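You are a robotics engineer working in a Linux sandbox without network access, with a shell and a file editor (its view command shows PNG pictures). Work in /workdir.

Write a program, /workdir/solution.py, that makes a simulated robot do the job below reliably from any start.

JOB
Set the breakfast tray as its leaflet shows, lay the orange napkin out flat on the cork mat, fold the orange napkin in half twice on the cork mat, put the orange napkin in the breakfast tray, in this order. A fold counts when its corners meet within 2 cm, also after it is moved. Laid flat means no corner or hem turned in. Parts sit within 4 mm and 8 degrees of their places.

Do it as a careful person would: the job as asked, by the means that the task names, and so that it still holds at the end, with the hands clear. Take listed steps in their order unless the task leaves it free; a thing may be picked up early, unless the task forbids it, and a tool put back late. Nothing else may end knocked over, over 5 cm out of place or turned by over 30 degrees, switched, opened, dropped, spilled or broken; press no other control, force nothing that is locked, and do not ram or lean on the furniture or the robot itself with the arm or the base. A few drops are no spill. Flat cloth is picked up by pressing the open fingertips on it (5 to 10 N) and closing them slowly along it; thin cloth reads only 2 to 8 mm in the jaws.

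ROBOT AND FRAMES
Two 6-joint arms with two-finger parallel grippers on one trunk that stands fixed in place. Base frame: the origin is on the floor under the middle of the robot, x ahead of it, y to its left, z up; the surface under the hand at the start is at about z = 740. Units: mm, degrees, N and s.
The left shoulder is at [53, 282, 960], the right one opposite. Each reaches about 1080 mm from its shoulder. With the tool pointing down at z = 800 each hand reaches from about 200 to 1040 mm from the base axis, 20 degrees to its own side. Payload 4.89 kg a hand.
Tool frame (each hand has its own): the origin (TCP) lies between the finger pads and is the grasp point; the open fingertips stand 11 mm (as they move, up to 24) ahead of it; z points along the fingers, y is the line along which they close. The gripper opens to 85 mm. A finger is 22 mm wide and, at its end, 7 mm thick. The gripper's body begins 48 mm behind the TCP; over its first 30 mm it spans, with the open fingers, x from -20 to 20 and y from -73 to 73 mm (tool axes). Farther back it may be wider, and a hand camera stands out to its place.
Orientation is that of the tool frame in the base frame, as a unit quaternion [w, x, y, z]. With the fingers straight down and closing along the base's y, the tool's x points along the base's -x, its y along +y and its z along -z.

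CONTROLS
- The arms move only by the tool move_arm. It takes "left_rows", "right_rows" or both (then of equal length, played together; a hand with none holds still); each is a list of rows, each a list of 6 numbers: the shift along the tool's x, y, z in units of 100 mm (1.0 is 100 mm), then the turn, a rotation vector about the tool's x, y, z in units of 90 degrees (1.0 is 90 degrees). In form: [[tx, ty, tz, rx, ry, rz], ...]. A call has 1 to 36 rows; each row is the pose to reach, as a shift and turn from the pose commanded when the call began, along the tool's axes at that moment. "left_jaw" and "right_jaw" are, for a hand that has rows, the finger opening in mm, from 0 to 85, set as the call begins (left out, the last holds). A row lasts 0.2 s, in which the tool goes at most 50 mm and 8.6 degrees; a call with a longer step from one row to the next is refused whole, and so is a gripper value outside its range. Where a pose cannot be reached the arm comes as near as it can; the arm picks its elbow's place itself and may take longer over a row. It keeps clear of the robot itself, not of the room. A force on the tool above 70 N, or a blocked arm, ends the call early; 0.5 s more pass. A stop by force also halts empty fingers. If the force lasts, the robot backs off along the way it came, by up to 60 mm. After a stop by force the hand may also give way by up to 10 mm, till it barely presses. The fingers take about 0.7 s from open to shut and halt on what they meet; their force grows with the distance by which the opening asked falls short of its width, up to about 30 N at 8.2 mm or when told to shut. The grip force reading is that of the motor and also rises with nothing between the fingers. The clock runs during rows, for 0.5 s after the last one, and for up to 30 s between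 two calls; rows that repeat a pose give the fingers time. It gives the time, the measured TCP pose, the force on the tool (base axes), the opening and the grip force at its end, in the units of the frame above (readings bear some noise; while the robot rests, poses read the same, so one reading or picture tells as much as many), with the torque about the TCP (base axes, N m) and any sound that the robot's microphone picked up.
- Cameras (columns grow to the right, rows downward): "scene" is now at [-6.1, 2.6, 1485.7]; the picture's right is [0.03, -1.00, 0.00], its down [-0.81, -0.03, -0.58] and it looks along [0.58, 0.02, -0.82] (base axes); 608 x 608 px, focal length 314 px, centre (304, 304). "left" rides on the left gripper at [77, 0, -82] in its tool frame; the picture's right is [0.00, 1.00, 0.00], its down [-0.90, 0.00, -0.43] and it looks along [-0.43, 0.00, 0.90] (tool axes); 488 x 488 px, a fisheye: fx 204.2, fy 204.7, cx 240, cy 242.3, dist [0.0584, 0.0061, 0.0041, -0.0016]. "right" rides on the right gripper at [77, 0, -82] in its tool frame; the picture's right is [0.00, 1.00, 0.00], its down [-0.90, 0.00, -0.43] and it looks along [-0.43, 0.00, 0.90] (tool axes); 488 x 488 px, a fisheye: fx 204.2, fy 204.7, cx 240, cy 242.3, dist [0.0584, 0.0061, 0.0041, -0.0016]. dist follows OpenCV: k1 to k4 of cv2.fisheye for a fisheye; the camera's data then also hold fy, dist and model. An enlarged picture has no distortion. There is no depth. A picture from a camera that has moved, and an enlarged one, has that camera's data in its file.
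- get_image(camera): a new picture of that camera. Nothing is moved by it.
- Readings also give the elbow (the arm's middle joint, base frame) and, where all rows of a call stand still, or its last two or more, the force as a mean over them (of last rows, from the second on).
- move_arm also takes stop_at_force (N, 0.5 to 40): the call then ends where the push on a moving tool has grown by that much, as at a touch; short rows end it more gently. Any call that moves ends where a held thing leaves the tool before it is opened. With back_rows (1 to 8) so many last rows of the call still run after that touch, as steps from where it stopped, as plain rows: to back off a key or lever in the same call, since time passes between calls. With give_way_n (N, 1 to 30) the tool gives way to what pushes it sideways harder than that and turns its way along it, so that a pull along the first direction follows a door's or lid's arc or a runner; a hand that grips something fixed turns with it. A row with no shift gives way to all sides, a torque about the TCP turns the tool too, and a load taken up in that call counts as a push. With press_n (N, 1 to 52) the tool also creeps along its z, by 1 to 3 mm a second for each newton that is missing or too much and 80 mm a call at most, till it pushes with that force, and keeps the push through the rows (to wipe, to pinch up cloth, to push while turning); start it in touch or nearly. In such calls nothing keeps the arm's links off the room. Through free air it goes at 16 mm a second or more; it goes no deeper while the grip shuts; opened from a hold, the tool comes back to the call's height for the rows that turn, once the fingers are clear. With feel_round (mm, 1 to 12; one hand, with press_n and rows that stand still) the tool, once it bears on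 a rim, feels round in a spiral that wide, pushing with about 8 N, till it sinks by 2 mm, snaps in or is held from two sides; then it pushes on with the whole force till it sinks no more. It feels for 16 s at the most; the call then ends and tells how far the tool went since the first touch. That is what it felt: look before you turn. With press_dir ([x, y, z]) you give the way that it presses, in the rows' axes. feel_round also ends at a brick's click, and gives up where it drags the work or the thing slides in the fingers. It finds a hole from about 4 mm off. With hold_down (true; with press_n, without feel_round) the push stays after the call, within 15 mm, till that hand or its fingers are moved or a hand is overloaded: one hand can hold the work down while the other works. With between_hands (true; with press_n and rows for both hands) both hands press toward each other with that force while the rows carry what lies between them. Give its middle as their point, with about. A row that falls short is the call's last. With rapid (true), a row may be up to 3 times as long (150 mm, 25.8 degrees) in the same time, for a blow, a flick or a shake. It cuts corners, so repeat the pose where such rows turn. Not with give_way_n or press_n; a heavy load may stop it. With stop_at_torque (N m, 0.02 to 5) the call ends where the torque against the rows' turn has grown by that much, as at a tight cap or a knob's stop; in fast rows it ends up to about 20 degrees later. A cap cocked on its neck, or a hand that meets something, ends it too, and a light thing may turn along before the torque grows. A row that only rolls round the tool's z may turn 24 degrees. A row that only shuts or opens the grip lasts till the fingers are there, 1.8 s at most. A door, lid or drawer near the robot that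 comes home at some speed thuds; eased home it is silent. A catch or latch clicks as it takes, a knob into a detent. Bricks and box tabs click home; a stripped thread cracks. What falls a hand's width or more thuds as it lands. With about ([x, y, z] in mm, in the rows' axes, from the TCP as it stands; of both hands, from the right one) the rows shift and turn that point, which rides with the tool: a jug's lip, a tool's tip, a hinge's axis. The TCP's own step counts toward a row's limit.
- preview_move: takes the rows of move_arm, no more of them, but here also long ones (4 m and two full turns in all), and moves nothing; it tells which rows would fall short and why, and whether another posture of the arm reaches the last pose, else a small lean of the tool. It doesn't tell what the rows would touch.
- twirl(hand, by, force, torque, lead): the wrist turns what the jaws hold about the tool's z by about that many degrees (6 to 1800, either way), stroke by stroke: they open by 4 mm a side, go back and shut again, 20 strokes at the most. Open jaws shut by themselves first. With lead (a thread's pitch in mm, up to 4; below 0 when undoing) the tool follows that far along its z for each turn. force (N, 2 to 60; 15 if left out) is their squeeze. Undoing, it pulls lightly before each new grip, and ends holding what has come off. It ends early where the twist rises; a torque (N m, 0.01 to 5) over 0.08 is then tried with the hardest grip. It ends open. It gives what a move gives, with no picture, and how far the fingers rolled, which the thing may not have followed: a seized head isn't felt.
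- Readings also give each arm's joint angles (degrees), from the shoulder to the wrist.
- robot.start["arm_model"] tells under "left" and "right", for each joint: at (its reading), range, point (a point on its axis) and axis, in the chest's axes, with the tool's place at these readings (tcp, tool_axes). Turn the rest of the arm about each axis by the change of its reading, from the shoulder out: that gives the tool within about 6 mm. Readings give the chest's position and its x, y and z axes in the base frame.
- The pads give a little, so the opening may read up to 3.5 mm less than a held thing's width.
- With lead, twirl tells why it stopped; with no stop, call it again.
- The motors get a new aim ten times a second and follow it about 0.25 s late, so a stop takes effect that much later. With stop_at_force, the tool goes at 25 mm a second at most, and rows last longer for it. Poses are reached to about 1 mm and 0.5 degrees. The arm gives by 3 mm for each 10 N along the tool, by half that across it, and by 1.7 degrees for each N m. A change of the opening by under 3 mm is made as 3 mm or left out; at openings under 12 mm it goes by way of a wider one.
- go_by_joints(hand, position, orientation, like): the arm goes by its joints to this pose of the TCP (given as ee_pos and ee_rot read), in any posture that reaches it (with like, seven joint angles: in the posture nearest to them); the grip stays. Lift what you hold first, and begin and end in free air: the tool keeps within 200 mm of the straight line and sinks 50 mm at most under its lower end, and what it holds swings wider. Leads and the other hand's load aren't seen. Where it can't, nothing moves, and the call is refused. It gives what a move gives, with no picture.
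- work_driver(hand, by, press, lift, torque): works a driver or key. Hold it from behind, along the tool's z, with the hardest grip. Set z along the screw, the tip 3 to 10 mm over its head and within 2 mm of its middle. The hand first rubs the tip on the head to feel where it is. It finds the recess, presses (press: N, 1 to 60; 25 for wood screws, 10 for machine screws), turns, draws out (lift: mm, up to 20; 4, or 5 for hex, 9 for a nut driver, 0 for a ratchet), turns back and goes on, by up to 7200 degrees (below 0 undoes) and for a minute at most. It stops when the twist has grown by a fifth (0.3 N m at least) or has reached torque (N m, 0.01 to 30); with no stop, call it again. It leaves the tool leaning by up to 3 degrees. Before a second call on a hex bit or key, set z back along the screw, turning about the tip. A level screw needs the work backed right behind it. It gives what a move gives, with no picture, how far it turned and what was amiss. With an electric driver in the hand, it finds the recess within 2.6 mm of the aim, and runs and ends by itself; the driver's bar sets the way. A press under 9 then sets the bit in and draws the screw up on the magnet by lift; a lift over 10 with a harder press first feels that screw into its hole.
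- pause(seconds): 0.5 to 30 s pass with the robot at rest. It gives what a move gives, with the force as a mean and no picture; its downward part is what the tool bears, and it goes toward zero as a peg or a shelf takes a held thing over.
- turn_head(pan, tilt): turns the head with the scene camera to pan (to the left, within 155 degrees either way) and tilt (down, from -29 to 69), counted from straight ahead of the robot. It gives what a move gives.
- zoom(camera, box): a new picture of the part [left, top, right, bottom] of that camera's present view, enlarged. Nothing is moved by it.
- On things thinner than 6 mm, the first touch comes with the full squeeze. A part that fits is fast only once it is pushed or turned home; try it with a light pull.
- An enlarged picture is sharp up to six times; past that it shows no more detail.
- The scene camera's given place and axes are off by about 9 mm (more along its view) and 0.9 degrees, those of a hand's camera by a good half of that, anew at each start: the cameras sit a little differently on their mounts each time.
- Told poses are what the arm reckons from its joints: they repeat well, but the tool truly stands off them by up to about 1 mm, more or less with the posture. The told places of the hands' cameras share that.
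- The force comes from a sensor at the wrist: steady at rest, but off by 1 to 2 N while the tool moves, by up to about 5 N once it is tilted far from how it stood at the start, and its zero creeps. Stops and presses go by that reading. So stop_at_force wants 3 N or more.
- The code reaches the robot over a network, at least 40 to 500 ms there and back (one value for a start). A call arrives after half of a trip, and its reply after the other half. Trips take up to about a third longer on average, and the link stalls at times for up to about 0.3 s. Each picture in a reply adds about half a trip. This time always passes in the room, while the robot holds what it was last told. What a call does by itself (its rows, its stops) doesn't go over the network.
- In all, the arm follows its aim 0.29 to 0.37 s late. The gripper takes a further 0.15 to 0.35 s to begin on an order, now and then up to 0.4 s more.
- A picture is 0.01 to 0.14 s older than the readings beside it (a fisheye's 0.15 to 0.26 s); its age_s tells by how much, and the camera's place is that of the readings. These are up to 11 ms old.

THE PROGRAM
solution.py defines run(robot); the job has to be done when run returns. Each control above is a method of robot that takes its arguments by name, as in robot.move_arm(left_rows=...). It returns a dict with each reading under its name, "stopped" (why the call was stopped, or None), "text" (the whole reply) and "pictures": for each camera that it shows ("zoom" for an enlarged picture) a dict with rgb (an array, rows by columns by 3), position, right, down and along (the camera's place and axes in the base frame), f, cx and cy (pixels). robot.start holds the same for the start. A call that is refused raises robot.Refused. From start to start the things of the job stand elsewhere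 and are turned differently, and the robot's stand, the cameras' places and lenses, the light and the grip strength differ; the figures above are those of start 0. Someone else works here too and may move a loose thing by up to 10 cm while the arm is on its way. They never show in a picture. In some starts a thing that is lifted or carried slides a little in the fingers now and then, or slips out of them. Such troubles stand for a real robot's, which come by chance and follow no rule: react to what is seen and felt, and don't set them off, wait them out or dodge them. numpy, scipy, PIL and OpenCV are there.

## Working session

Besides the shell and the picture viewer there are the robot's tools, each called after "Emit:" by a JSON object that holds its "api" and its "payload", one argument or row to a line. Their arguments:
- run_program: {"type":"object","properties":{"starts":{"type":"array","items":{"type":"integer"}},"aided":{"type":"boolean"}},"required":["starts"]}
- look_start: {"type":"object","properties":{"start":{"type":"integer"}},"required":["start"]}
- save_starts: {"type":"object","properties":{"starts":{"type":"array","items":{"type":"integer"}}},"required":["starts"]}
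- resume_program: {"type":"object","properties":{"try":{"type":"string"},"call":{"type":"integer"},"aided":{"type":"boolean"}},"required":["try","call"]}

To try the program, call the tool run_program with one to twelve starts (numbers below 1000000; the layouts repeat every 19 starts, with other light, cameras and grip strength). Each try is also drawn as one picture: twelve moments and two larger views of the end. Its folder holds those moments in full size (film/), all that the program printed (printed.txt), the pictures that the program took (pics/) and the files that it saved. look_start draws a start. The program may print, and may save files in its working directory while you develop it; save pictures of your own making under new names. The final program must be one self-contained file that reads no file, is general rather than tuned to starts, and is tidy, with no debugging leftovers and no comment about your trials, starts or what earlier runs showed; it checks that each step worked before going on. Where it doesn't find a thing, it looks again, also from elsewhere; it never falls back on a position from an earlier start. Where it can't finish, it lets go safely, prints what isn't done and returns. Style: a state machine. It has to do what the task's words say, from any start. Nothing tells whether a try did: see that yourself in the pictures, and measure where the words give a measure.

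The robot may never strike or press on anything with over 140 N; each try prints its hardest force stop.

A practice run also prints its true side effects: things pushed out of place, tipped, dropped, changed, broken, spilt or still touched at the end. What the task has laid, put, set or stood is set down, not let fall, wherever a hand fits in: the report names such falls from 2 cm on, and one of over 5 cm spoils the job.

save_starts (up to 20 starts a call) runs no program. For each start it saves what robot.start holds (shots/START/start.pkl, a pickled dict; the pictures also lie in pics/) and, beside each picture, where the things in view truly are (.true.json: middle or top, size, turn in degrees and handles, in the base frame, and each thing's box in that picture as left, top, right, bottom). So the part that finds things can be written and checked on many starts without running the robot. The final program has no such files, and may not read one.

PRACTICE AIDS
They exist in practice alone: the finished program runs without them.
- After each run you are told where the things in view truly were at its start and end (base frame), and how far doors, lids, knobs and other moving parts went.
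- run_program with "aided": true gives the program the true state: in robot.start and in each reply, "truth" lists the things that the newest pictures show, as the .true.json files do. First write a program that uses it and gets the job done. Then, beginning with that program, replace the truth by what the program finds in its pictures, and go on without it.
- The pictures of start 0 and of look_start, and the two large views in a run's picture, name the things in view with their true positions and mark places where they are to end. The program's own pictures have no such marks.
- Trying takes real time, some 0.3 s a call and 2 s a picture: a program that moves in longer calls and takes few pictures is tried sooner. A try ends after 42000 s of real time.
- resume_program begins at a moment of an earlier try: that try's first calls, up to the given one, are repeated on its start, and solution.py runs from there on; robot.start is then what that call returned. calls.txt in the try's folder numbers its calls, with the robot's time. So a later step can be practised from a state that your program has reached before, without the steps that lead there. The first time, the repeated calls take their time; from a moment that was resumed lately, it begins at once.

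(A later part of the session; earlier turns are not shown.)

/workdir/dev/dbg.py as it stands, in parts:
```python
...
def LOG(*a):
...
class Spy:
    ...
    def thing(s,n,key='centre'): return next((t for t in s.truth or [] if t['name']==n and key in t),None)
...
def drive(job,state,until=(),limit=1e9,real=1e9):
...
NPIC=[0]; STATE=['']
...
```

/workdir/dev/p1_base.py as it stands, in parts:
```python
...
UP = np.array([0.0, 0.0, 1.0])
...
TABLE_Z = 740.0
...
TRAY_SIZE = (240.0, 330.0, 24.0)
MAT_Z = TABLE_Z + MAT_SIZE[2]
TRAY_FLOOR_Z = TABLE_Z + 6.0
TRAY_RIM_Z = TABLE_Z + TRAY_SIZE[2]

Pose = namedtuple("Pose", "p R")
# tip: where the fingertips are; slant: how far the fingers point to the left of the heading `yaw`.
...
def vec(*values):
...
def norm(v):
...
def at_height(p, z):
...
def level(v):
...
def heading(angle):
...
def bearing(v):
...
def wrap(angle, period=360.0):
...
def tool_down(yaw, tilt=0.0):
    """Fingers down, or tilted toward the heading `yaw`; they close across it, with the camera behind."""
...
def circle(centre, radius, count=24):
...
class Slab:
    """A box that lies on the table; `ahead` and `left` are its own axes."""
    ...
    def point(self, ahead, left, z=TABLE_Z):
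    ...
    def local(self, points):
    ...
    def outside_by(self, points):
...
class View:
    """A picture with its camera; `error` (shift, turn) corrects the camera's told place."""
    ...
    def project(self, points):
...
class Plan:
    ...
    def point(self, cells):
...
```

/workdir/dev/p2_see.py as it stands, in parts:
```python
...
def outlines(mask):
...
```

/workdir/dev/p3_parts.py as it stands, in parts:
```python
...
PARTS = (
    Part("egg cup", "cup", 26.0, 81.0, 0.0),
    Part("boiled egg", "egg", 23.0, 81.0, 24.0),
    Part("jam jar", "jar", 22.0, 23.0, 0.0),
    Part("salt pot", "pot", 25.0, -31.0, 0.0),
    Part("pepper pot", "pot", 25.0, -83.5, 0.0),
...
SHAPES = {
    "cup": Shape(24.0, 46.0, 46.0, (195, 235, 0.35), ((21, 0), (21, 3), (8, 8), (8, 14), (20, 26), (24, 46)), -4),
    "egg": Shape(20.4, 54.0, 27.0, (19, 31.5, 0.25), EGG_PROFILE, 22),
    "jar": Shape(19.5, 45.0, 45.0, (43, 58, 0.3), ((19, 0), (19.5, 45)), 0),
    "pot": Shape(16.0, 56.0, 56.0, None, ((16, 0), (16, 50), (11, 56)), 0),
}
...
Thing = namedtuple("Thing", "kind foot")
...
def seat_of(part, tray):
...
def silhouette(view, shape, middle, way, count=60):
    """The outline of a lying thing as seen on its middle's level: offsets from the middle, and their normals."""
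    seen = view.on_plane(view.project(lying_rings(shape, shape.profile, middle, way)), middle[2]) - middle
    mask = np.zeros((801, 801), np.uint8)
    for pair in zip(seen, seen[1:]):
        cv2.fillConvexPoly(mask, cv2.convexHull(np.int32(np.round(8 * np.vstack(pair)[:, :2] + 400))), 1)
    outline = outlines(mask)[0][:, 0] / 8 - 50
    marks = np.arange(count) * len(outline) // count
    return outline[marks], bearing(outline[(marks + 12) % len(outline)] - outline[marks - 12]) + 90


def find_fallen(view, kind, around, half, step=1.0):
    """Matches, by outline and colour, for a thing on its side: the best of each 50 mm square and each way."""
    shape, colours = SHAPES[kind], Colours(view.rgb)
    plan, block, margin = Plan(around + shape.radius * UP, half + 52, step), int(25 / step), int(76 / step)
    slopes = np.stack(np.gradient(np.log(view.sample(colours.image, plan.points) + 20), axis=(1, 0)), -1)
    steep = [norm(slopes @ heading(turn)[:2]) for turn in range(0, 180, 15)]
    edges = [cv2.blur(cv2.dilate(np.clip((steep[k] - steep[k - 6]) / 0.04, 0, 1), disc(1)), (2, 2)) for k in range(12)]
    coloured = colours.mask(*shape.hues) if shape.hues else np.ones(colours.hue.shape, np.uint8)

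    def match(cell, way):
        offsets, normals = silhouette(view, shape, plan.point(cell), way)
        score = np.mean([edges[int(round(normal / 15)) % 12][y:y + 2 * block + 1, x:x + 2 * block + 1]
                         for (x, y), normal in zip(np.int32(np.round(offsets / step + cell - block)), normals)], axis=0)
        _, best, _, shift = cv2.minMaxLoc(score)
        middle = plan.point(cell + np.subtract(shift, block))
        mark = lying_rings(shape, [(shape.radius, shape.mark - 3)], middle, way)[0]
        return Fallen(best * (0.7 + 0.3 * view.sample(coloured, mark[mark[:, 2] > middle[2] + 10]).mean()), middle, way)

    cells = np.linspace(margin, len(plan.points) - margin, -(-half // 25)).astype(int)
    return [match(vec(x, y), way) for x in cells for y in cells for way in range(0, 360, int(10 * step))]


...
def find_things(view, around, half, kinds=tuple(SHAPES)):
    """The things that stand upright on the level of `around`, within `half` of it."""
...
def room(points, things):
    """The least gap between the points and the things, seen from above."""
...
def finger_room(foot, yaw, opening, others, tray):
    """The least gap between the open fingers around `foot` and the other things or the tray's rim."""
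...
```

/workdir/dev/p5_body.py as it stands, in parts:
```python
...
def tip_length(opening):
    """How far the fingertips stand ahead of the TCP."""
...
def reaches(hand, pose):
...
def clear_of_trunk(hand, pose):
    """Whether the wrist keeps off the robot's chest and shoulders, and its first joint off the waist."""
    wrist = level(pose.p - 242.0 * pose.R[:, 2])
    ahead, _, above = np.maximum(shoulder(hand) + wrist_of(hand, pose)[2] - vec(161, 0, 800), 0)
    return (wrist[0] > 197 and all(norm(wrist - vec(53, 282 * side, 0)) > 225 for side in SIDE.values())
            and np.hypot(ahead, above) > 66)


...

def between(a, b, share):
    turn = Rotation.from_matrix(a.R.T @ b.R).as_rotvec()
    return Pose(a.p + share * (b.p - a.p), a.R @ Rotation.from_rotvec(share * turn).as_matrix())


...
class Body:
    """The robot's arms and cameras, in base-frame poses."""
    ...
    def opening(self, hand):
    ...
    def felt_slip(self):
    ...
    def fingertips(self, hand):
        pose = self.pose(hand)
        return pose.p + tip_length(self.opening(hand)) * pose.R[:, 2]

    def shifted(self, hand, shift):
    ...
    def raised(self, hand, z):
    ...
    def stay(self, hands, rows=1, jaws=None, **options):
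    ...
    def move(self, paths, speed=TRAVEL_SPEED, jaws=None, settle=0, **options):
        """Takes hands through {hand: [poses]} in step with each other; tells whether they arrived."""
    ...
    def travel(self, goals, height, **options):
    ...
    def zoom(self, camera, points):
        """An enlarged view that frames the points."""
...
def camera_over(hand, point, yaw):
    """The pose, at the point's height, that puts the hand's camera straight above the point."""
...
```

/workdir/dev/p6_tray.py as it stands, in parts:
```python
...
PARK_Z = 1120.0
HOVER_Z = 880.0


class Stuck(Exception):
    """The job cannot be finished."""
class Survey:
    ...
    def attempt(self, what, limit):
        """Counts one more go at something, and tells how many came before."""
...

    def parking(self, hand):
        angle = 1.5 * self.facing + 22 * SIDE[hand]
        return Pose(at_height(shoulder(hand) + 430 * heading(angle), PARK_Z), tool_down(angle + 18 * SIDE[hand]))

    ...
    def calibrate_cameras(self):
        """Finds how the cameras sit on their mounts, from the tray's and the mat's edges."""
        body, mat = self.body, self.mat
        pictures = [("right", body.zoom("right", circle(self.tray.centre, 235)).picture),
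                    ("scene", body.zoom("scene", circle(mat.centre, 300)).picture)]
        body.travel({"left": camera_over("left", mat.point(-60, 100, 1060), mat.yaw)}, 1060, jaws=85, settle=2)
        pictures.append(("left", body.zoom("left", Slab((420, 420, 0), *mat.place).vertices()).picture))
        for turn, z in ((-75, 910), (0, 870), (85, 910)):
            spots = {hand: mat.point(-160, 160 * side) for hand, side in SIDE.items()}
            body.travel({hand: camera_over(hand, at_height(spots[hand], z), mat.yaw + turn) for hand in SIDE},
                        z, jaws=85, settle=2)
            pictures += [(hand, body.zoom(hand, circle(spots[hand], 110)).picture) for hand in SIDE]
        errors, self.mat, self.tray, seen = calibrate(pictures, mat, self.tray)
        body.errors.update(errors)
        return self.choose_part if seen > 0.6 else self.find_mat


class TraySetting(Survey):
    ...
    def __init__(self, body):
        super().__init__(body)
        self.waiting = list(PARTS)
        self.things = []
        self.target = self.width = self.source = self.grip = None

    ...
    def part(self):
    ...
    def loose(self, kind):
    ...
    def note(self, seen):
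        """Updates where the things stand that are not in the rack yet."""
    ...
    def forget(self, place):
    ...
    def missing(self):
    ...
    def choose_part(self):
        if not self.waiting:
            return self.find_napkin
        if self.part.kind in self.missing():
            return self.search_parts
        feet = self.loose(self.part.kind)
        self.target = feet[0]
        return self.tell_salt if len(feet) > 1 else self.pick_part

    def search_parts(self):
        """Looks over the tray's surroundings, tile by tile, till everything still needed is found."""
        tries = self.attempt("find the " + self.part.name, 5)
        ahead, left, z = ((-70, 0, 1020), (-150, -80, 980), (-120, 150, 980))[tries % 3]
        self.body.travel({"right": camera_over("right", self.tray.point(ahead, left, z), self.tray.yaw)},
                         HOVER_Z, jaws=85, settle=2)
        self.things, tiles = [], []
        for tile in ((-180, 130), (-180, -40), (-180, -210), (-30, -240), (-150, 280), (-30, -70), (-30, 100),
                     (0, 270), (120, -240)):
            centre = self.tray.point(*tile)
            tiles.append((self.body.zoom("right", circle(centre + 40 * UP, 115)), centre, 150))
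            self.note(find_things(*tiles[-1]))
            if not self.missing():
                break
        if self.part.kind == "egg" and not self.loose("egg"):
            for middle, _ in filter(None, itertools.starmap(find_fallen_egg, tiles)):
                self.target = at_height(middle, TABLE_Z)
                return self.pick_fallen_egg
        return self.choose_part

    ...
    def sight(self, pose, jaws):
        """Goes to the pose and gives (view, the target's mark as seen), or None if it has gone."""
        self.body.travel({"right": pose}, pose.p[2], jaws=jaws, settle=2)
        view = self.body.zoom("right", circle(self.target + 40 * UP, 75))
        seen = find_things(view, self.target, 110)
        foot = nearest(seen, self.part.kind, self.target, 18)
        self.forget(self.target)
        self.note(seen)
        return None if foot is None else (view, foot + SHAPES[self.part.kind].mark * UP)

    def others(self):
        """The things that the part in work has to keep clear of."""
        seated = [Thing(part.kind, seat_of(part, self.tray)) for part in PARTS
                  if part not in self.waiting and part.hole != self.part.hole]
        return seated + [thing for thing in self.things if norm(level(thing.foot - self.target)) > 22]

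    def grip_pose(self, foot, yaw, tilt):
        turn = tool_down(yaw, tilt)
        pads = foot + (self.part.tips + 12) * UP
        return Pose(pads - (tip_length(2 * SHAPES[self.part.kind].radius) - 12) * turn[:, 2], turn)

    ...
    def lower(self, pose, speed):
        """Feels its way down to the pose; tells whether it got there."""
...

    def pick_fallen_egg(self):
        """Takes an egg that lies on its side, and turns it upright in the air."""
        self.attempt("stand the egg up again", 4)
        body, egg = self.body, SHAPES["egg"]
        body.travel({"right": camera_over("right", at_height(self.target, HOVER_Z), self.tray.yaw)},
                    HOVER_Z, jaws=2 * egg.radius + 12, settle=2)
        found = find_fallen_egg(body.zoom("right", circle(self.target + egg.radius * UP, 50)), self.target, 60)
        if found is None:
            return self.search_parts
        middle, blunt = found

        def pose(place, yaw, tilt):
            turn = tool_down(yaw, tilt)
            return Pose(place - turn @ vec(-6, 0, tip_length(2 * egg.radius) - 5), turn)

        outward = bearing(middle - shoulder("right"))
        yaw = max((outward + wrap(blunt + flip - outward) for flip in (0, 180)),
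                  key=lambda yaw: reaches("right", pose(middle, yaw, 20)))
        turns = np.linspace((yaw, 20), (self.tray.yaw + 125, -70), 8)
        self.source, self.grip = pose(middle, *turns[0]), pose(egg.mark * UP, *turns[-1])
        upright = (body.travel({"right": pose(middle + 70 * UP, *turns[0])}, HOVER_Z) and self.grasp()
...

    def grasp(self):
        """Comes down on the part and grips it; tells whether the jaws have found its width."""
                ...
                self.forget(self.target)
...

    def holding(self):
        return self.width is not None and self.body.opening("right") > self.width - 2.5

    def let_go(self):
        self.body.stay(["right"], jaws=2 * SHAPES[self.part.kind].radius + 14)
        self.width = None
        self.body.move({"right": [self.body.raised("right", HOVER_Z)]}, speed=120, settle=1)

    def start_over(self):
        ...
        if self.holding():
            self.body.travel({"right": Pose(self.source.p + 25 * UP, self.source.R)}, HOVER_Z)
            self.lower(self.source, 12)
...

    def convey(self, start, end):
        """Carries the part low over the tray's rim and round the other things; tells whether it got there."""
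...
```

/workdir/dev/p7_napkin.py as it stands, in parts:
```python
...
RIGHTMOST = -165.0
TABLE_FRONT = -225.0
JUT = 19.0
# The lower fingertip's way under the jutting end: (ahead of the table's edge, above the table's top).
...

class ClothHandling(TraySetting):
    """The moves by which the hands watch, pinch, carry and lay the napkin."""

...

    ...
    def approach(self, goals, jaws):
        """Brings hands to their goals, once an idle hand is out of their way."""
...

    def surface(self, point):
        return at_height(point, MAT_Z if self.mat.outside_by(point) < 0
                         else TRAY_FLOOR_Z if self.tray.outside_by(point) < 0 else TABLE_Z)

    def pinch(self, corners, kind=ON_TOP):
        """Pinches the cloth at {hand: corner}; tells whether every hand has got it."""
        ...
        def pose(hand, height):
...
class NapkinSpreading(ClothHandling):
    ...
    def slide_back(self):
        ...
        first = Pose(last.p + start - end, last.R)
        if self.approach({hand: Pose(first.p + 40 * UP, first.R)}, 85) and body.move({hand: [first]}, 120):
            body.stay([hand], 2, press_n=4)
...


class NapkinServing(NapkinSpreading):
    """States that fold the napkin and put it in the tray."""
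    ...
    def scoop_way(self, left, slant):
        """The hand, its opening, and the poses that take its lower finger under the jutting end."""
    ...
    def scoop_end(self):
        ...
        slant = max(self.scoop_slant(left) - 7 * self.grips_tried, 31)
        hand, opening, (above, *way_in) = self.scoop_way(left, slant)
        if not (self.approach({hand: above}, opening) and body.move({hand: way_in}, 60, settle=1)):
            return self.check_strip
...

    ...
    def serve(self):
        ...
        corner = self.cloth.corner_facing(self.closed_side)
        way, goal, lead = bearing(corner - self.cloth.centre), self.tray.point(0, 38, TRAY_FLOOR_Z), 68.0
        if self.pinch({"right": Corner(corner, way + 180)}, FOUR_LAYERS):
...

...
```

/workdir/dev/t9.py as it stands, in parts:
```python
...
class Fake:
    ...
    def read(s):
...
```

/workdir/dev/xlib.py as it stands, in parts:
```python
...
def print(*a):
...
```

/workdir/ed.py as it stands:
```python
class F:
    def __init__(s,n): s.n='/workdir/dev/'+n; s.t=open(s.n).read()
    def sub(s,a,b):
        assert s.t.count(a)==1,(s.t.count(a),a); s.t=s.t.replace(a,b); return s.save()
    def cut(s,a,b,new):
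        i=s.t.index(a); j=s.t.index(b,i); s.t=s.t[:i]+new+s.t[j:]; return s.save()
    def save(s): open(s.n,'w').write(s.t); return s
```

```bash
cd /workdir && python3 - <<'E'
from ed import F
F('p3_parts.py').sub('''    mask = np.zeros((801, 801), np.uint8)
    for pair in zip(seen, seen[1:]):
        cv2.fillConvexPoly(mask, cv2.convexHull(np.int32(np.round(8 * np.vstack(pair)[:, :2] + 400))), 1)
    outline = outlines(mask)[0][:, 0] / 8 - 50
    marks = np.arange(count) * len(outline) // count
    return outline[marks], bearing(outline[(marks + 12) % len(outline)] - outline[marks - 12]) + 90
''','''    mask = np.zeros((501, 501), np.uint8)
    for pair in zip(seen, seen[1:]):
        cv2.fillConvexPoly(mask, cv2.convexHull(np.int32(np.round(5 * np.vstack(pair)[:, :2] + 250))), 1)
    outline = outlines(mask)[0][:, 0] / 5 - 50
    marks = np.arange(count) * len(outline) // count
    return outline[marks], bearing(outline[(marks + 8) % len(outline)] - outline[marks - 8]) + 90
''').sub('''    """Matches, by outline and colour, for a thing on its side: the best of each 50 mm square and each way."""''',
'''    """Matches for a thing on its side, by outline and colour: the best of each 50 mm square and way, best first."""''').sub(
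'''    return [match(vec(x, y), way) for x in cells for y in cells for way in range(0, 360, int(10 * step))]
''','''    matches = [match(vec(x, y), way) for x in cells for y in cells for way in range(0, 360, int(10 * step))]
    return sorted(matches, key=lambda fallen: -fallen.match)
''')
F('p1_base.py').sub('''TRAY_RIM_Z = TABLE_Z + TRAY_SIZE[2]
''','''TRAY_RIM_Z = TABLE_Z + TRAY_SIZE[2]
TABLE_FRONT = -225.0  # ahead of the mat's middle
''')
F('p7_napkin.py').sub('''TABLE_FRONT = -225.0
''','').sub('''    def surface(self, point):
        return at_height(point, MAT_Z if self.mat.outside_by(point) < 0
                         else TRAY_FLOOR_Z if self.tray.outside_by(point) < 0 else TABLE_Z)

''','').sub('class ClothHandling(TraySetting):','class ClothHandling(PartRighting):')
f=F('p6_tray.py').sub('''    def parking(self, hand):''','''    def surface(self, point):
        return at_height(point, MAT_Z if self.mat.outside_by(point) < 0
                         else TRAY_FLOOR_Z if self.tray.outside_by(point) < 0 else TABLE_Z)

    def parking(self, hand):''').sub('''HOVER_Z = 880.0
''','''HOVER_Z = 880.0
# Where in the tray a fallen part is laid, which way its foot then points, and where it is stood up.
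LYING_SPOT, LYING_WAY, STANDING_SPOT = (-35.0, 10.0), -75.0, (-35.0, 90.0)
''').sub('''        self.things = []
        self.target =''','''        self.things, self.suspects = [], []
        self.target =''').sub('''            return self.search_parts
        feet = self.loose(self.part.kind)
''','''            return self.look_at_suspect if self.suspects else self.search_parts
        feet, self.suspects = self.loose(self.part.kind), []
''').sub('''self.attempt("find the " + self.part.name, 5)''','''self.attempt("find the " + self.part.name, 9)''').sub('''            tiles.append((self.body.zoom("right", circle(centre + 40 * UP, 115)), centre, 150))
            self.note(find_things(*tiles[-1]))
''','''            tiles.append((self.body.zoom("right", circle(centre + 40 * UP, 115)), centre))
            self.note(find_things(*tiles[-1], 150))
''').cut('''        if self.part.kind == "egg" and not self.loose("egg"):''','''        return self.choose_part

    def tell_salt''','''        if self.part.kind in self.missing():
            self.suspects = self.likely_places(tiles)
''').sub('''        self.note(seen)
        return None if''','''        self.note(seen)
        self.suspects = [self.target] if foot is None else []
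        return None if''').cut('''    def others(self):''','''    def grip_pose''','''    def standing(self):
        return self.things + [Thing(part.kind, seat_of(part, self.tray)) for part in PARTS
                              if part not in self.waiting and part.hole != self.part.hole]

    def others(self):
        """The things that the part in work has to keep clear of."""
        return [thing for thing in self.standing() if norm(level(thing.foot - self.target)) > 22]

''').cut('''    def pick_fallen_egg''','''    def grasp''','')
f.t=f.t.rstrip('\n')+'''


class PartRighting(TraySetting):
    """States that stand a fallen part up again in the tray, from where it is picked up like any other."""

    def __init__(self, body):
        super().__init__(body)
        self.fallen = None

    def likely_places(self, tiles):
        """The few places in the views [(view, middle)] that look most like the part lying on its side."""
        matches = (fallen for view, centre in tiles for fallen in find_fallen(view, self.part.kind, centre, 125))
        places = []
        for match, middle, _ in sorted(matches, key=lambda fallen: -fallen.match):
            if (match > 0.75 and self.mat.local(middle)[0] > TABLE_FRONT and room(middle[None], self.standing()) > 10
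                    and all(norm(middle - place) > 28 for place in places)):
                places.append(middle)
        return places[:4]

    def look_at_suspect(self):
        body, place = self.body, self.surface(self.suspects.pop(0))
        body.travel({"right": camera_over("right", at_height(place, HOVER_Z), self.tray.yaw)},
                    HOVER_Z, jaws=85, settle=2)
        view = body.zoom("right", circle(place + 25 * UP, 65))
        self.note(find_things(view, place, 70))
        self.fallen = match, middle, way = find_fallen(view, self.part.kind, place, 25, 0.5)[0]
        if self.part.kind not in self.missing() or match < 0.8:
            return self.choose_part
        in_place = norm(self.tray.local(middle) - LYING_SPOT) < 35
        return self.stand_up if in_place and abs(wrap(way - self.tray.yaw - LYING_WAY)) < 25 else self.lay_out

    def astride(self, middle, yaw, tilt, width):
        """The pose that has the fingers on both sides of the part's middle."""
        turn = tool_down(yaw, tilt)
        return Pose(middle - (tip_length(width) - SHAPES[self.part.kind].radius / 2) * turn[:, 2], turn)

    def transfer(self, source, goal, width, lift):
        """Grips the part at one pose and sets it down at another; then it is to be looked at again."""
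        def above(pose, height):
            return Pose(pose.p + height * UP, pose.R)

        body = self.body
        if body.travel({"right": above(source, 50)}, HOVER_Z, jaws=width + 12, settle=1):
            self.lower(source, 20)
        if norm(body.pose("right").p - source.p) < 15:
            body.stay(["right"], jaws=width - 7)
            if body.travel({"right": above(goal, 20)}, source.p[2] + lift, speed=100) or not body.felt_slip():
                self.lower(above(body.pose("right"), goal.p[2] - 4 - body.pose("right").p[2]), 10)
        self.suspects = [body.fingertips("right")]
        body.stay(["right"], jaws=width + 14)
        body.move({"right": [body.raised("right", HOVER_Z)]}, speed=100)
        return self.choose_part

    def lay_out(self):
        """Takes the part by its sides or by its ends, and lays it in the open, ready to be stood up."""
        tries = self.attempt("lay out the fallen " + self.part.name, 8)
        shape, (_, middle, way) = SHAPES[self.part.kind], self.fallen
        spot = self.tray.point(*LYING_SPOT, TRAY_FLOOR_Z + shape.radius)

        def plan(turn):
            width = shape.height if turn % 180 else 2 * shape.radius
            return (self.astride(middle, way + turn, 0, width),
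                    self.astride(spot, self.tray.yaw + LYING_WAY + turn, 0, width), width)

        def merit(turn):
            *poses, width = plan(turn)
            return (min(finger_room(middle, way + turn, width + 12, self.standing(), self.tray), 12)
                    + 100 * all(reaches("right", pose) for pose in poses) + 3 * (turn % 180 == 90 * (tries % 2)))

        return self.transfer(*plan(max((0, 180, 90, 270), key=merit)), 75)

    def stand_up(self):
        """Grips the part with the fingers slanted toward its foot, and swings it upright."""
        self.attempt("stand up the fallen " + self.part.name, 8)
        shape, (_, middle, way) = SHAPES[self.part.kind], self.fallen
        width, tilt = 2 * shape.radius, 30 + shape.pitch / 2
        spot = self.tray.point(*STANDING_SPOT, TRAY_FLOOR_Z + shape.height / 2)
        return self.transfer(self.astride(middle, way, tilt, width),
                             self.astride(spot, self.tray.yaw + LYING_WAY, tilt - 90 - shape.pitch, width), width, 40)
'''
f.save()
E
cat > dev/e11.py <<'E'
_ff=find_fallen
def find_fallen(view,kind,around,half,step=1.0):
    r=_ff(view,kind,around,half,step)
    if step<1:
        s,m,w=r[0]; LOG('    -> FALLEN',kind,'%.2f'%s,m,w); im=view.rgb.copy(); o,_=silhouette(view,SHAPES[kind],m,w)
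        for q in view.project(m+o@np.eye(2,3)): cv2.circle(im,np.int32(q),2,(0,255,0),-1)
        cv2.line(im,*np.int32(view.project(np.array([m,m+40*heading(w)]))),(255,0,0),4); NPIC[0]+=1
        cv2.putText(im,'%s %.2f'%(kind,s),(5,470),0,1.5,(255,255,0),3); cv2.imwrite('f%02d.jpg'%NPIC[0],im[...,::-1])
    return r
_lp=PartRighting.likely_places
def _likely(job,tiles):
    t=time.time(); r=_lp(job,tiles); LOG('    -> SUSPECTS',[job.tray.local(p).astype(int).tolist() for p in r],'%.0fs'%(time.time()-t)); return r
PartRighting.likely_places=_likely
_las=PartRighting.look_at_suspect
def look_at_suspect(job):
    r=_las(job); t=job.body.robot.thing(job.part.name if job.part.kind!='jar' else 'little jam jar')
    if t: LOG('    -> TRUE',t['name'],t['centre'],job.tray.local(vec(*t['centre'])),t['tilt'])
    return r
PartRighting.look_at_suspect=look_at_suspect
def run(robot):
    spy=Spy(robot); job=NapkinServing(Body(spy)); b=job.body
    rng=np.random.default_rng(int(abs(robot.start['right_ee_pos'][0])*1000+abs(robot.start['left_ee_pos'][1])*10))
    s=job.find_mat; dropped=set()
    while True:
        s=drive(job,s,until=('carry_part','find_napkin'),real=40*60)
        if s.__name__!='carry_part': break
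        if job.part.name in dropped: LOG('STATE carry_part'); s=s(); continue
        dropped.add(job.part.name); LOG('DROP',job.part.name)
        if rng.random()<.5 and job.part.kind!='cup':
            spot=job.tray.point(-117+rng.uniform(-22,22),rng.uniform(-70,60),TABLE_Z+38); job.convey(job.target,spot)
        else:
            foot=job.tray.point(rng.uniform(-80,60),rng.uniform(-50,60),TRAY_FLOOR_Z)
            b.move({'right':[b.raised('right',HOVER_Z)]})
            b.travel({'right':Pose(foot+55*UP,tool_down(job.tray.yaw+rng.uniform(-120,120),-48))},HOVER_Z)
        job.let_go(); s=job.start_over
    LOG('END',s.__name__,len(job.waiting)); print(s.__name__,len(job.waiting),{k:v for k,v in job.attempts.items() if 'fallen' in k})
E
./mx e11.py; cat > dev/t17.py <<'E'
exec(open('/workdir/dev/tl.py').read())
K={'egg ':'cup','boil':'egg','litt':'jar','salt':'pot','pepp':'pot'}
for f in sorted(sum([glob.glob('/workdir/runs/%s_*/data.pkl'%r) for r in sys.argv[1:]],[])):
    D=pickle.load(open(f,'rb')); o=[]
    for p,t in D['close']:
        v=View(p,D['err']); k=K[t['name'][:4]]; c=vec(*t['centre']); z=746 if Slab(TRAY_SIZE,*D['tray']).outside_by(c)<0 else 740
        o.append('%s %d %s %.2f'%(k,t['tilt'],[x.kind for x in find_things(v,at_height(c,z),40)],find_fallen(v,k,at_height(c,z),25,.5)[0].match))
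    t0=time.time(); p,c=D['tiles'][0]; find_fallen(View(p,D['err']),'egg',c,125)
    print(f[-12:-9],' | '.join(o),'%.1fs'%(time.time()-t0))
E
python3 dev/t17.py 054
```

```text
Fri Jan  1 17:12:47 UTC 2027
100 cup 0 ['cup'] 0.62 | egg 75 [] 0.81 | pot 90 [] 1.00 | pot 90 [] 0.98 1.4s
104 cup 0 ['cup', 'jar'] 0.68 | egg 117 [] 1.00 | pot 90 [] 0.95 | pot 90 [] 0.98 1.6s
t95 cup 0 ['cup'] 0.69 | egg 100 [] 0.95 | pot 90 [] 0.99 | pot 0 ['pot'] 0.78 1.5s
t96 cup 0 ['cup'] 0.54 | egg 117 [] 0.96 | pot 90 [] 1.00 | pot 90 [] 1.00 1.4s
t97 cup 0 ['cup'] 0.59 | egg 113 [] 1.00 | pot 0 ['jar', 'pot'] 0.66 | pot 90 [] 0.96 1.3s
t98 cup 0 ['cup'] 0.67 | egg 112 [] 0.98 | pot 90 [] 0.98 | pot 90 [] 0.99 1.3s
t99 cup 0 ['cup'] 0.60 | egg 77 [] 0.93 | pot 90 [] 0.99 | pot 90 [] 1.00 1.3s
```

```bash
cd /workdir && grep -h "jaw=35.8" runs/053_start7[6-8]/log.txt | cut -c1-150; python3 - <<'E'
from ed import F
F('p6_tray.py').cut('''    def grasp(self):''','''    def holding(self):''','''    def clamp(self, width, leeway):
        """Grips the part, an egg gently; notes the jaws' opening if they have found about this width."""
        jaws = width - (5 if self.part.kind == "egg" else 10)
        self.body.stay(["right"], jaws=jaws)
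        if max(jaws + 1.5, width - leeway) < self.body.opening("right") < width + leeway:
            self.width = self.body.opening("right")

    def grasp(self):
        """Comes down on the part and grips it; tells whether it has got it."""
        if self.body.move({"right": [above(self.source, 40)]}) and self.lower(self.source, 20):
            self.clamp(2 * SHAPES[self.part.kind].radius, 3.5)
        if self.holding():
            self.forget(self.target)
        return self.holding()

''').sub('''    def let_go(self):
        self.body.stay(["right"], jaws=2 * SHAPES[self.part.kind].radius + 14)
''','''    def let_go(self):
        self.body.stay(["right"], jaws=max(self.width or 0, 2 * SHAPES[self.part.kind].radius) + 14)
''').sub('Pose(self.source.p + 25 * UP, self.source.R)','above(self.source, 25)').cut('''        def above(pose, height):''','''    def lay_out(self):''','''        body = self.body
        if body.travel({"right": above(source, 50)}, HOVER_Z, jaws=width + 12, settle=1):
            self.lower(source, 20)
        if norm(body.pose("right").p - source.p) < 15:
            self.clamp(width, 9)
        if self.holding():
            body.travel({"right": above(goal, 20)}, source.p[2] + lift, speed=100)
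        if self.holding():
            self.lower(body.shifted("right", (goal.p[2] - 4 - body.pose("right").p[2]) * UP), 10)
        self.suspects = [body.fingertips("right")]
        self.let_go()
        return self.choose_part

''')
F('p5_body.py').sub('''def between(a, b, share):''','''def above(pose, height):
    return Pose(pose.p + height * UP, pose.R)


def between(a, b, share):''')
F('p5_body.py').sub('''    ahead, _, above = np.maximum(''','''    ahead, _, higher = np.maximum(''').sub('np.hypot(ahead, above)','np.hypot(ahead, higher)').sub('''        pose = self.pose(hand)
        return Pose(pose.p + shift, pose.R)''','''        pose = self.pose(hand)
        return Pose(pose.p + shift, pose.R)''')
F('p7_napkin.py').sub('''        hand, opening, (above, *way_in) = self.scoop_way(left, slant)
        if not (self.approach({hand: above}, opening)''','''        hand, opening, (ready, *way_in) = self.scoop_way(left, slant)
        if not (self.approach({hand: ready}, opening)''').sub('Pose(first.p + 40 * UP, first.R)','above(first, 40)').sub('self.tray.point(0, 38, TRAY_FLOOR_Z), 68.0','self.tray.point(0, 38, TRAY_FLOOR_Z), 74.0')
E
./mx e11.py
```

```text
  [77 116.1s r127] move_arm r_rows=1 r_jaw=35.8 | r [646.3, -478.4, 786.0] o40.8 g10.6 F[-0.1, -0.5, -0.2]
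  [52 75.8s r76] move_arm r_rows=1 r_jaw=35.8 | r [516.8, -383.0, 789.2] o40.7 g9.9 F[0.2, 0.3, 1.1]
  [58 85.1s r87] move_arm r_rows=1 r_jaw=35.8 | r [446.2, -642.7, 786.0] o40.3 g12.7 F[0.4, 0.6, 0.1]
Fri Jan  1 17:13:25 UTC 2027
```

Emit:
{"api": "run_program", "payload": {
  "starts": [105,106,107,108,109,110,111,112],
  "aided": true
}}

```text
start 105: the program ran to its end; ended at 748 s after 354 calls; force stops 0; side effects: none; picture: runs/055_start105/film.png
truly, at the start (base frame, mm): egg cup middle [304.0, -320.0, 763.0], turned -86.0 degrees; boiled egg middle [357.0, -513.0, 767.0], turned -100.0 degrees; salt pot middle [276.0, -90.0, 768.0], turned -67.0 degrees; pepper pot middle [273.0, -212.0, 768.0], turned 132.0 degrees; little jam jar middle [332.0, -235.0, 762.0], turned -95.0 degrees; orange napkin middle [419.0, 458.0, 762.0], its own corners [[398.0, 476.0, 741.0], [432.0, 374.0, 743.0], [368.0, 499.0, 754.0], [419.0, 560.0, 741.0]], 17% lying open; cork mat top [463.0, 125.0, 743.0], turned -90.0 degrees; breakfast tray top [488.0, -220.0, 746.0], turned -90.0 degrees; breakfast tray middle [488.0, -260.0, 752.0], turned -90.0 degrees; breakfast tray leaflet middle [796.0, -89.0, 873.0], turned -82.0 degrees; egg ring middle [306.0, -402.0, 746.0], turned -90.0 degrees
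truly, at the end (base frame, mm): egg cup middle [569.0, -378.0, 769.0], turned -133.0 degrees; boiled egg middle [466.0, -211.0, 767.0], turned -128.0 degrees; salt pot middle [276.0, -90.0, 768.0], turned -67.0 degrees; pepper pot middle [273.0, -212.0, 768.0], turned 132.0 degrees; little jam jar middle [332.0, -235.0, 762.0], turned -95.0 degrees; orange napkin middle [419.0, 458.0, 762.0], its own corners [[398.0, 476.0, 741.0], [432.0, 374.0, 743.0], [368.0, 499.0, 754.0], [419.0, 560.0, 741.0]], 17% lying open; cork mat top [463.0, 125.0, 743.0], turned -90.0 degrees; breakfast tray top [488.0, -220.0, 746.0], turned -90.0 degrees; breakfast tray middle [488.0, -260.0, 752.0], turned -90.0 degrees; breakfast tray leaflet middle [796.0, -89.0, 873.0], turned -82.0 degrees; egg ring middle [306.0, -402.0, 746.0], turned -90.0 degrees
ies = self.attempt("lay out the fallen " + self.part.name, 8)
  File "solution.py", line 885, in attempt
    raise Stuck("could not " + what)
<run_path>.Stuck: could not lay out the fallen boiled egg

lay_out 4 {'lay out the fallen boiled egg': 8, 'stand up the fallen boiled egg': 8}

start 106: the program ran to its end; ended at 597 s after 285 calls; force stops 0; side effects: none; picture: runs/055_start106/film.png
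truly, at the start (base frame, mm): egg cup middle [749.0, -420.0, 763.0], turned -77.0 degrees; boiled egg middle [675.0, -278.0, 767.0], turned -47.0 degrees; salt pot middle [633.0, -57.0, 768.0], turned -101.0 degrees; pepper pot middle [627.0, -119.0, 768.0], turned -100.0 degrees; little jam jar middle [645.0, -186.0, 762.0], turned -13.0 degrees; orange napkin middle [843.0, 474.0, 759.0], its own corners [[812.0, 479.0, 743.0], [851.0, 384.0, 742.0], [792.0, 528.0, 764.0], [805.0, 546.0, 741.0]], 20% lying open; cork mat top [813.0, 175.0, 743.0], turned -90.0 degrees; breakfast tray top [838.0, -170.0, 746.0], turned -90.0 degrees; egg ring middle [656.0, -352.0, 746.0], turned -90.0 degrees; breakfast tray middle [838.0, -210.0, 752.0], turned -90.0 degrees
truly, at the end (base frame, mm): egg cup middle [919.0, -330.0, 769.0], turned -133.0 degrees; boiled egg middle [801.0, -120.0, 772.0], turned 10.0 degrees; salt pot middle [633.0, -57.0, 768.0], turned -101.0 degrees; pepper pot middle [627.0, -119.0, 768.0], turned -100.0 degrees; little jam jar middle [645.0, -186.0, 762.0], turned -13.0 degrees; orange napkin middle [843.0, 474.0, 759.0], its own corners [[812.0, 479.0, 743.0], [851.0, 384.0, 742.0], [792.0, 528.0, 764.0], [805.0, 546.0, 741.0]], 20% lying open; cork mat top [813.0, 175.0, 743.0], turned -90.0 degrees; breakfast tray top [839.0, -170.0, 746.0], turned -90.0 degrees; breakfast tray leaflet middle [1103.0, -239.0, 873.0], turned -94.0 degrees; breakfast tray middle [839.0, -210.0, 752.0], turned -90.0 degrees; egg ring middle [656.0, -352.0, 746.0], turned -90.0 degrees
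 search_parts
    tries = self.attempt("find the " + self.part.name, 9)
  File "solution.py", line 885, in attempt
    raise Stuck("could not " + what)
<run_path>.Stuck: could not find the boiled egg

search_parts 4 {'lay out the fallen boiled egg': 3, 'stand up the fallen boiled egg': 3}

start 107: the program ran to its end; ended at 597 s after 260 calls; force stops 0; side effects: none; picture: runs/055_start107/film.png
truly, at the start (base frame, mm): egg cup middle [635.0, -317.0, 763.0], turned -136.0 degrees; boiled egg middle [649.0, -492.0, 767.0], turned 72.0 degrees; salt pot middle [673.0, -117.0, 768.0], turned -19.0 degrees; pepper pot middle [612.0, -147.0, 768.0], turned 69.0 degrees; little jam jar middle [676.0, -193.0, 762.0], turned -30.0 degrees; orange napkin middle [791.0, 414.0, 759.0], its own corners [[752.0, 440.0, 741.0], [764.0, 333.0, 743.0], [877.0, 357.0, 750.0], [798.0, 519.0, 741.0]], 27% lying open; cork mat top [813.0, 125.0, 743.0], turned -90.0 degrees; breakfast tray top [838.0, -220.0, 746.0], turned -90.0 degrees; egg ring middle [656.0, -402.0, 746.0], turned -90.0 degrees
truly, at the end (base frame, mm): egg cup middle [928.0, -370.0, 769.0], turned -45.0 degrees; boiled egg middle [700.0, -281.0, 737.0], turned 95.0 degrees; salt pot middle [673.0, -117.0, 768.0], turned -19.0 degrees; pepper pot middle [612.0, -147.0, 768.0], turned 69.0 degrees; little jam jar middle [676.0, -193.0, 762.0], turned -30.0 degrees; orange napkin middle [791.0, 414.0, 759.0], its own corners [[752.0, 440.0, 741.0], [764.0, 333.0, 743.0], [877.0, 357.0, 750.0], [798.0, 519.0, 741.0]], 27% lying open; cork mat top [813.0, 125.0, 743.0], turned -90.0 degrees; breakfast tray top [843.0, -213.0, 746.0], turned -90.0 degrees; breakfast tray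 middle [843.0, -253.0, 752.0], turned -90.0 degrees; egg ring middle [656.0, -402.0, 746.0], turned -90.0 degrees; breakfast tray leaflet middle [1118.0, -199.0, 873.0], turned -98.0 degrees
ies = self.attempt("lay out the fallen " + self.part.name, 8)
  File "solution.py", line 885, in attempt
    raise Stuck("could not " + what)
<run_path>.Stuck: could not lay out the fallen boiled egg

lay_out 4 {'lay out the fallen boiled egg': 8}

start 108: the program ran to its end; ended at 609 s after 292 calls; force stops 0; side effects: none; picture: runs/055_start108/film.png
truly, at the start (base frame, mm): egg cup middle [676.0, -323.0, 763.0], turned -90.0 degrees; boiled egg middle [697.0, -496.0, 767.0], turned 25.0 degrees; salt pot middle [614.0, -178.0, 768.0], turned -75.0 degrees; pepper pot middle [650.0, -85.0, 768.0], turned -9.0 degrees; little jam jar middle [674.0, -253.0, 762.0], turned -64.0 degrees; orange napkin middle [879.0, 426.0, 762.0], its own corners [[844.0, 438.0, 743.0], [888.0, 346.0, 742.0], [842.0, 396.0, 780.0], [839.0, 506.0, 741.0]], 18% lying open; cork mat top [813.0, 125.0, 743.0], turned -90.0 degrees; breakfast tray top [838.0, -220.0, 746.0], turned -90.0 degrees; egg ring middle [656.0, -402.0, 746.0], turned -90.0 degrees; breakfast tray middle [838.0, -260.0, 752.0], turned -90.0 degrees
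truly, at the end (base frame, mm): egg cup middle [920.0, -379.0, 769.0], turned -23.0 degrees; boiled egg middle [814.0, -203.0, 766.0], turned -162.0 degrees; salt pot middle [614.0, -178.0, 768.0], turned -75.0 degrees; pepper pot middle [650.0, -85.0, 768.0], turned -9.0 degrees; little jam jar middle [674.0, -253.0, 762.0], turned -64.0 degrees; orange napkin middle [879.0, 426.0, 762.0], its own corners [[844.0, 438.0, 743.0], [888.0, 346.0, 742.0], [842.0, 396.0, 780.0], [839.0, 506.0, 741.0]], 18% lying open; cork mat top [813.0, 125.0, 743.0], turned -90.0 degrees; breakfast tray top [838.0, -220.0, 746.0], turned -90.0 degrees; breakfast tray middle [838.0, -260.0, 752.0], turned -90.0 degrees; breakfast tray leaflet middle [1134.0, -116.0, 873.0], turned -95.0 degrees; egg ring middle [656.0, -402.0, 746.0], turned -90.0 degrees
ies = self.attempt("lay out the fallen " + self.part.name, 8)
  File "solution.py", line 885, in attempt
    raise Stuck("could not " + what)
<run_path>.Stuck: could not lay out the fallen boiled egg

lay_out 4 {'lay out the fallen boiled egg': 8, 'stand up the fallen boiled egg': 5}

start 109: the program ran to its end; ended at 812 s after 369 calls; force stops 0; side effects: none; picture: runs/055_start109/film.png
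truly, at the start (base frame, mm): egg cup middle [248.0, -669.0, 763.0], turned -108.0 degrees; boiled egg middle [295.0, -572.0, 767.0], turned 139.0 degrees; salt pot middle [380.0, -494.0, 768.0], turned -135.0 degrees; pepper pot middle [352.0, -542.0, 768.0], turned -121.0 degrees; little jam jar middle [320.0, -634.0, 762.0], turned -144.0 degrees; orange napkin middle [854.0, -250.0, 763.0], its own corners [[865.0, -211.0, 741.0], [785.0, -297.0, 743.0], [850.0, -216.0, 767.0], [958.0, -195.0, 741.0]], 20% lying open; cork mat top [663.0, -486.0, 743.0], turned -135.0 degrees; breakfast tray top [437.0, -748.0, 746.0], turned -135.0 degrees; egg ring middle [180.0, -748.0, 746.0], turned -135.0 degrees; breakfast tray middle [409.0, -776.0, 752.0], turned -135.0 degrees; lemon square middle [18.0, -1167.0, 762.0], turned -137.0 degrees; brownie middle [-52.0, -1096.0, 762.0], turned -132.0 degrees; breakfast tray leaflet middle [596.0, -1009.0, 873.0], turned -132.0 degrees; cooling board middle [-47.0, -1162.0, 745.0], turned -135.0 degrees
truly, at the end (base frame, mm): egg cup middle [382.0, -917.0, 769.0], turned 145.0 degrees; boiled egg middle [432.0, -721.0, 766.0], turned -33.0 degrees; salt pot middle [380.0, -494.0, 768.0], turned -135.0 degrees; pepper pot middle [352.0, -542.0, 768.0], turned -121.0 degrees; little jam jar middle [320.0, -634.0, 762.0], turned -144.0 degrees; orange napkin middle [854.0, -250.0, 763.0], its own corners [[865.0, -211.0, 741.0], [785.0, -297.0, 743.0], [850.0, -216.0, 767.0], [958.0, -195.0, 741.0]], 20% lying open; cork mat top [663.0, -486.0, 743.0], turned -135.0 degrees; breakfast tray top [437.0, -748.0, 746.0], turned -135.0 degrees; breakfast tray middle [409.0, -776.0, 752.0], turned -135.0 degrees; breakfast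 tray leaflet middle [596.0, -1009.0, 873.0], turned -132.0 degrees; egg ring middle [180.0, -748.0, 746.0], turned -135.0 degrees
ies = self.attempt("lay out the fallen " + self.part.name, 8)
  File "solution.py", line 885, in attempt
    raise Stuck("could not " + what)
<run_path>.Stuck: could not lay out the fallen boiled egg

lay_out 4 {'lay out the fallen boiled egg': 8, 'stand up the fallen boiled egg': 8}

start 110: the program ran to its end; ended at 794 s after 351 calls; force stops 0; side effects: none; picture: runs/055_start110/film.png
truly, at the start (base frame, mm): egg cup middle [500.0, -469.0, 763.0], turned -94.0 degrees; boiled egg middle [536.0, -650.0, 767.0], turned -106.0 degrees; salt pot middle [523.0, -261.0, 768.0], turned -31.0 degrees; pepper pot middle [501.0, -324.0, 768.0], turned 58.0 degrees; little jam jar middle [512.0, -405.0, 762.0], turned -91.0 degrees; orange napkin middle [691.0, 272.0, 760.0], its own corners [[650.0, 294.0, 742.0], [703.0, 197.0, 743.0], [687.0, 369.0, 761.0], [646.0, 352.0, 741.0]], 19% lying open; cork mat top [663.0, -25.0, 743.0], turned -90.0 degrees; breakfast tray top [688.0, -370.0, 746.0], turned -90.0 degrees; breakfast tray middle [688.0, -410.0, 752.0], turned -90.0 degrees; egg ring middle [506.0, -552.0, 746.0], turned -90.0 degrees; breakfast tray leaflet middle [998.0, -417.0, 873.0], turned -87.0 degrees
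truly, at the end (base frame, mm): egg cup middle [768.0, -528.0, 769.0], turned 165.0 degrees; boiled egg middle [662.0, -353.0, 766.0], turned -162.0 degrees; salt pot middle [523.0, -261.0, 768.0], turned -31.0 degrees; pepper pot middle [501.0, -324.0, 768.0], turned 58.0 degrees; little jam jar middle [512.0, -405.0, 762.0], turned -91.0 degrees; orange napkin middle [691.0, 272.0, 760.0], its own corners [[650.0, 294.0, 742.0], [703.0, 197.0, 743.0], [687.0, 369.0, 761.0], [646.0, 352.0, 741.0]], 19% lying open; cork mat top [663.0, -25.0, 743.0], turned -90.0 degrees; breakfast tray top [688.0, -370.0, 746.0], turned -90.0 degrees; breakfast tray middle [688.0, -410.0, 752.0], turned -90.0 degrees; breakfast tray leaflet middle [998.0, -417.0, 873.0], turned -87.0 degrees; egg ring middle [506.0, -552.0, 746.0], turned -90.0 degrees
ies = self.attempt("lay out the fallen " + self.part.name, 8)
  File "solution.py", line 885, in attempt
    raise Stuck("could not " + what)
<run_path>.Stuck: could not lay out the fallen boiled egg

lay_out 4 {'lay out the fallen boiled egg': 8, 'stand up the fallen boiled egg': 8}

start 111: the program ran to its end; ended at 761 s after 389 calls; force stops 0; side effects: none; picture: runs/055_start111/film.png
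truly, at the start (base frame, mm): egg cup middle [662.0, -385.0, 763.0], turned -93.0 degrees; boiled egg middle [661.0, -507.0, 771.0], turned -78.0 degrees; salt pot middle [605.0, -87.0, 768.0], turned -94.0 degrees; pepper pot middle [677.0, -233.0, 768.0], turned 162.0 degrees; little jam jar middle [641.0, -306.0, 762.0], turned -81.0 degrees; orange napkin middle [854.0, 369.0, 760.0], its own corners [[823.0, 384.0, 741.0], [879.0, 289.0, 741.0], [840.0, 369.0, 776.0], [837.0, 489.0, 741.0]], 23% lying open; cork mat top [813.0, 75.0, 743.0], turned -90.0 degrees; breakfast tray top [838.0, -270.0, 746.0], turned -90.0 degrees; egg ring middle [661.0, -507.0, 746.0], turned -78.0 degrees; breakfast tray middle [838.0, -310.0, 752.0], turned -90.0 degrees
truly, at the end (base frame, mm): egg cup middle [920.0, -429.0, 769.0], turned -135.0 degrees; boiled egg middle [811.0, -254.0, 766.0], turned -136.0 degrees; salt pot middle [605.0, -87.0, 768.0], turned -94.0 degrees; pepper pot middle [677.0, -233.0, 768.0], turned 162.0 degrees; little jam jar middle [641.0, -306.0, 762.0], turned -81.0 degrees; orange napkin middle [854.0, 369.0, 760.0], its own corners [[823.0, 384.0, 741.0], [879.0, 289.0, 741.0], [840.0, 369.0, 776.0], [837.0, 489.0, 741.0]], 23% lying open; cork mat top [813.0, 75.0, 743.0], turned -90.0 degrees; breakfast tray top [837.0, -270.0, 746.0], turned -90.0 degrees; breakfast tray middle [837.0, -310.0, 752.0], turned -90.0 degrees; breakfast tray leaflet middle [1118.0, -328.0, 873.0], turned -94.0 degrees; egg ring middle [661.0, -506.0, 746.0], turned -77.0 degrees
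ies = self.attempt("lay out the fallen " + self.part.name, 8)
  File "solution.py", line 885, in attempt
    raise Stuck("could not " + what)
<run_path>.Stuck: could not lay out the fallen boiled egg

lay_out 4 {'lay out the fallen boiled egg': 8, 'stand up the fallen boiled egg': 7}

start 112: the program ran to its end; ended at 251 s after 174 calls; force stops 0; side effects: none; picture: runs/055_start112/film.png
truly, at the start (base frame, mm): egg cup middle [545.0, -356.0, 763.0], turned -94.0 degrees; boiled egg middle [584.0, -555.0, 767.0], turned 112.0 degrees; salt pot middle [558.0, -161.0, 768.0], turned 160.0 degrees; pepper pot middle [528.0, -221.0, 768.0], turned -87.0 degrees; little jam jar middle [541.0, -290.0, 762.0], turned -92.0 degrees; orange napkin middle [702.0, 375.0, 759.0], its own corners [[662.0, 389.0, 741.0], [683.0, 289.0, 742.0], [725.0, 470.0, 754.0], [678.0, 458.0, 741.0]], 22% lying open; cork mat top [713.0, 75.0, 743.0], turned -90.0 degrees; breakfast tray top [738.0, -270.0, 746.0], turned -90.0 degrees; egg ring middle [556.0, -452.0, 746.0], turned -90.0 degrees; breakfast tray middle [738.0, -310.0, 752.0], turned -90.0 degrees
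truly, at the end (base frame, mm): egg cup middle [686.0, -374.0, 775.0], turned 47.0 degrees; boiled egg middle [584.0, -555.0, 767.0], turned 112.0 degrees; salt pot middle [558.0, -161.0, 768.0], turned 160.0 degrees; pepper pot middle [528.0, -221.0, 768.0], turned -87.0 degrees; little jam jar middle [541.0, -290.0, 762.0], turned -92.0 degrees; orange napkin middle [702.0, 375.0, 759.0], its own corners [[662.0, 389.0, 741.0], [683.0, 289.0, 742.0], [725.0, 470.0, 754.0], [678.0, 458.0, 741.0]], 22% lying open; cork mat top [713.0, 75.0, 743.0], turned -90.0 degrees; breakfast tray top [738.0, -270.0, 746.0], turned -90.0 degrees; breakfast tray middle [738.0, -310.0, 752.0], turned -90.0 degrees; egg ring middle [556.0, -452.0, 746.0], turned -90.0 degrees; breakfast tray leaflet middle [1051.0, -318.0, 873.0], turned -91.0 degrees
 in search_parts
    tries = self.attempt("find the " + self.part.name, 9)
  File "solution.py", line 885, in attempt
    raise Stuck("could not " + what)
<run_path>.Stuck: could not find the egg cup

search_parts 5 {}
```

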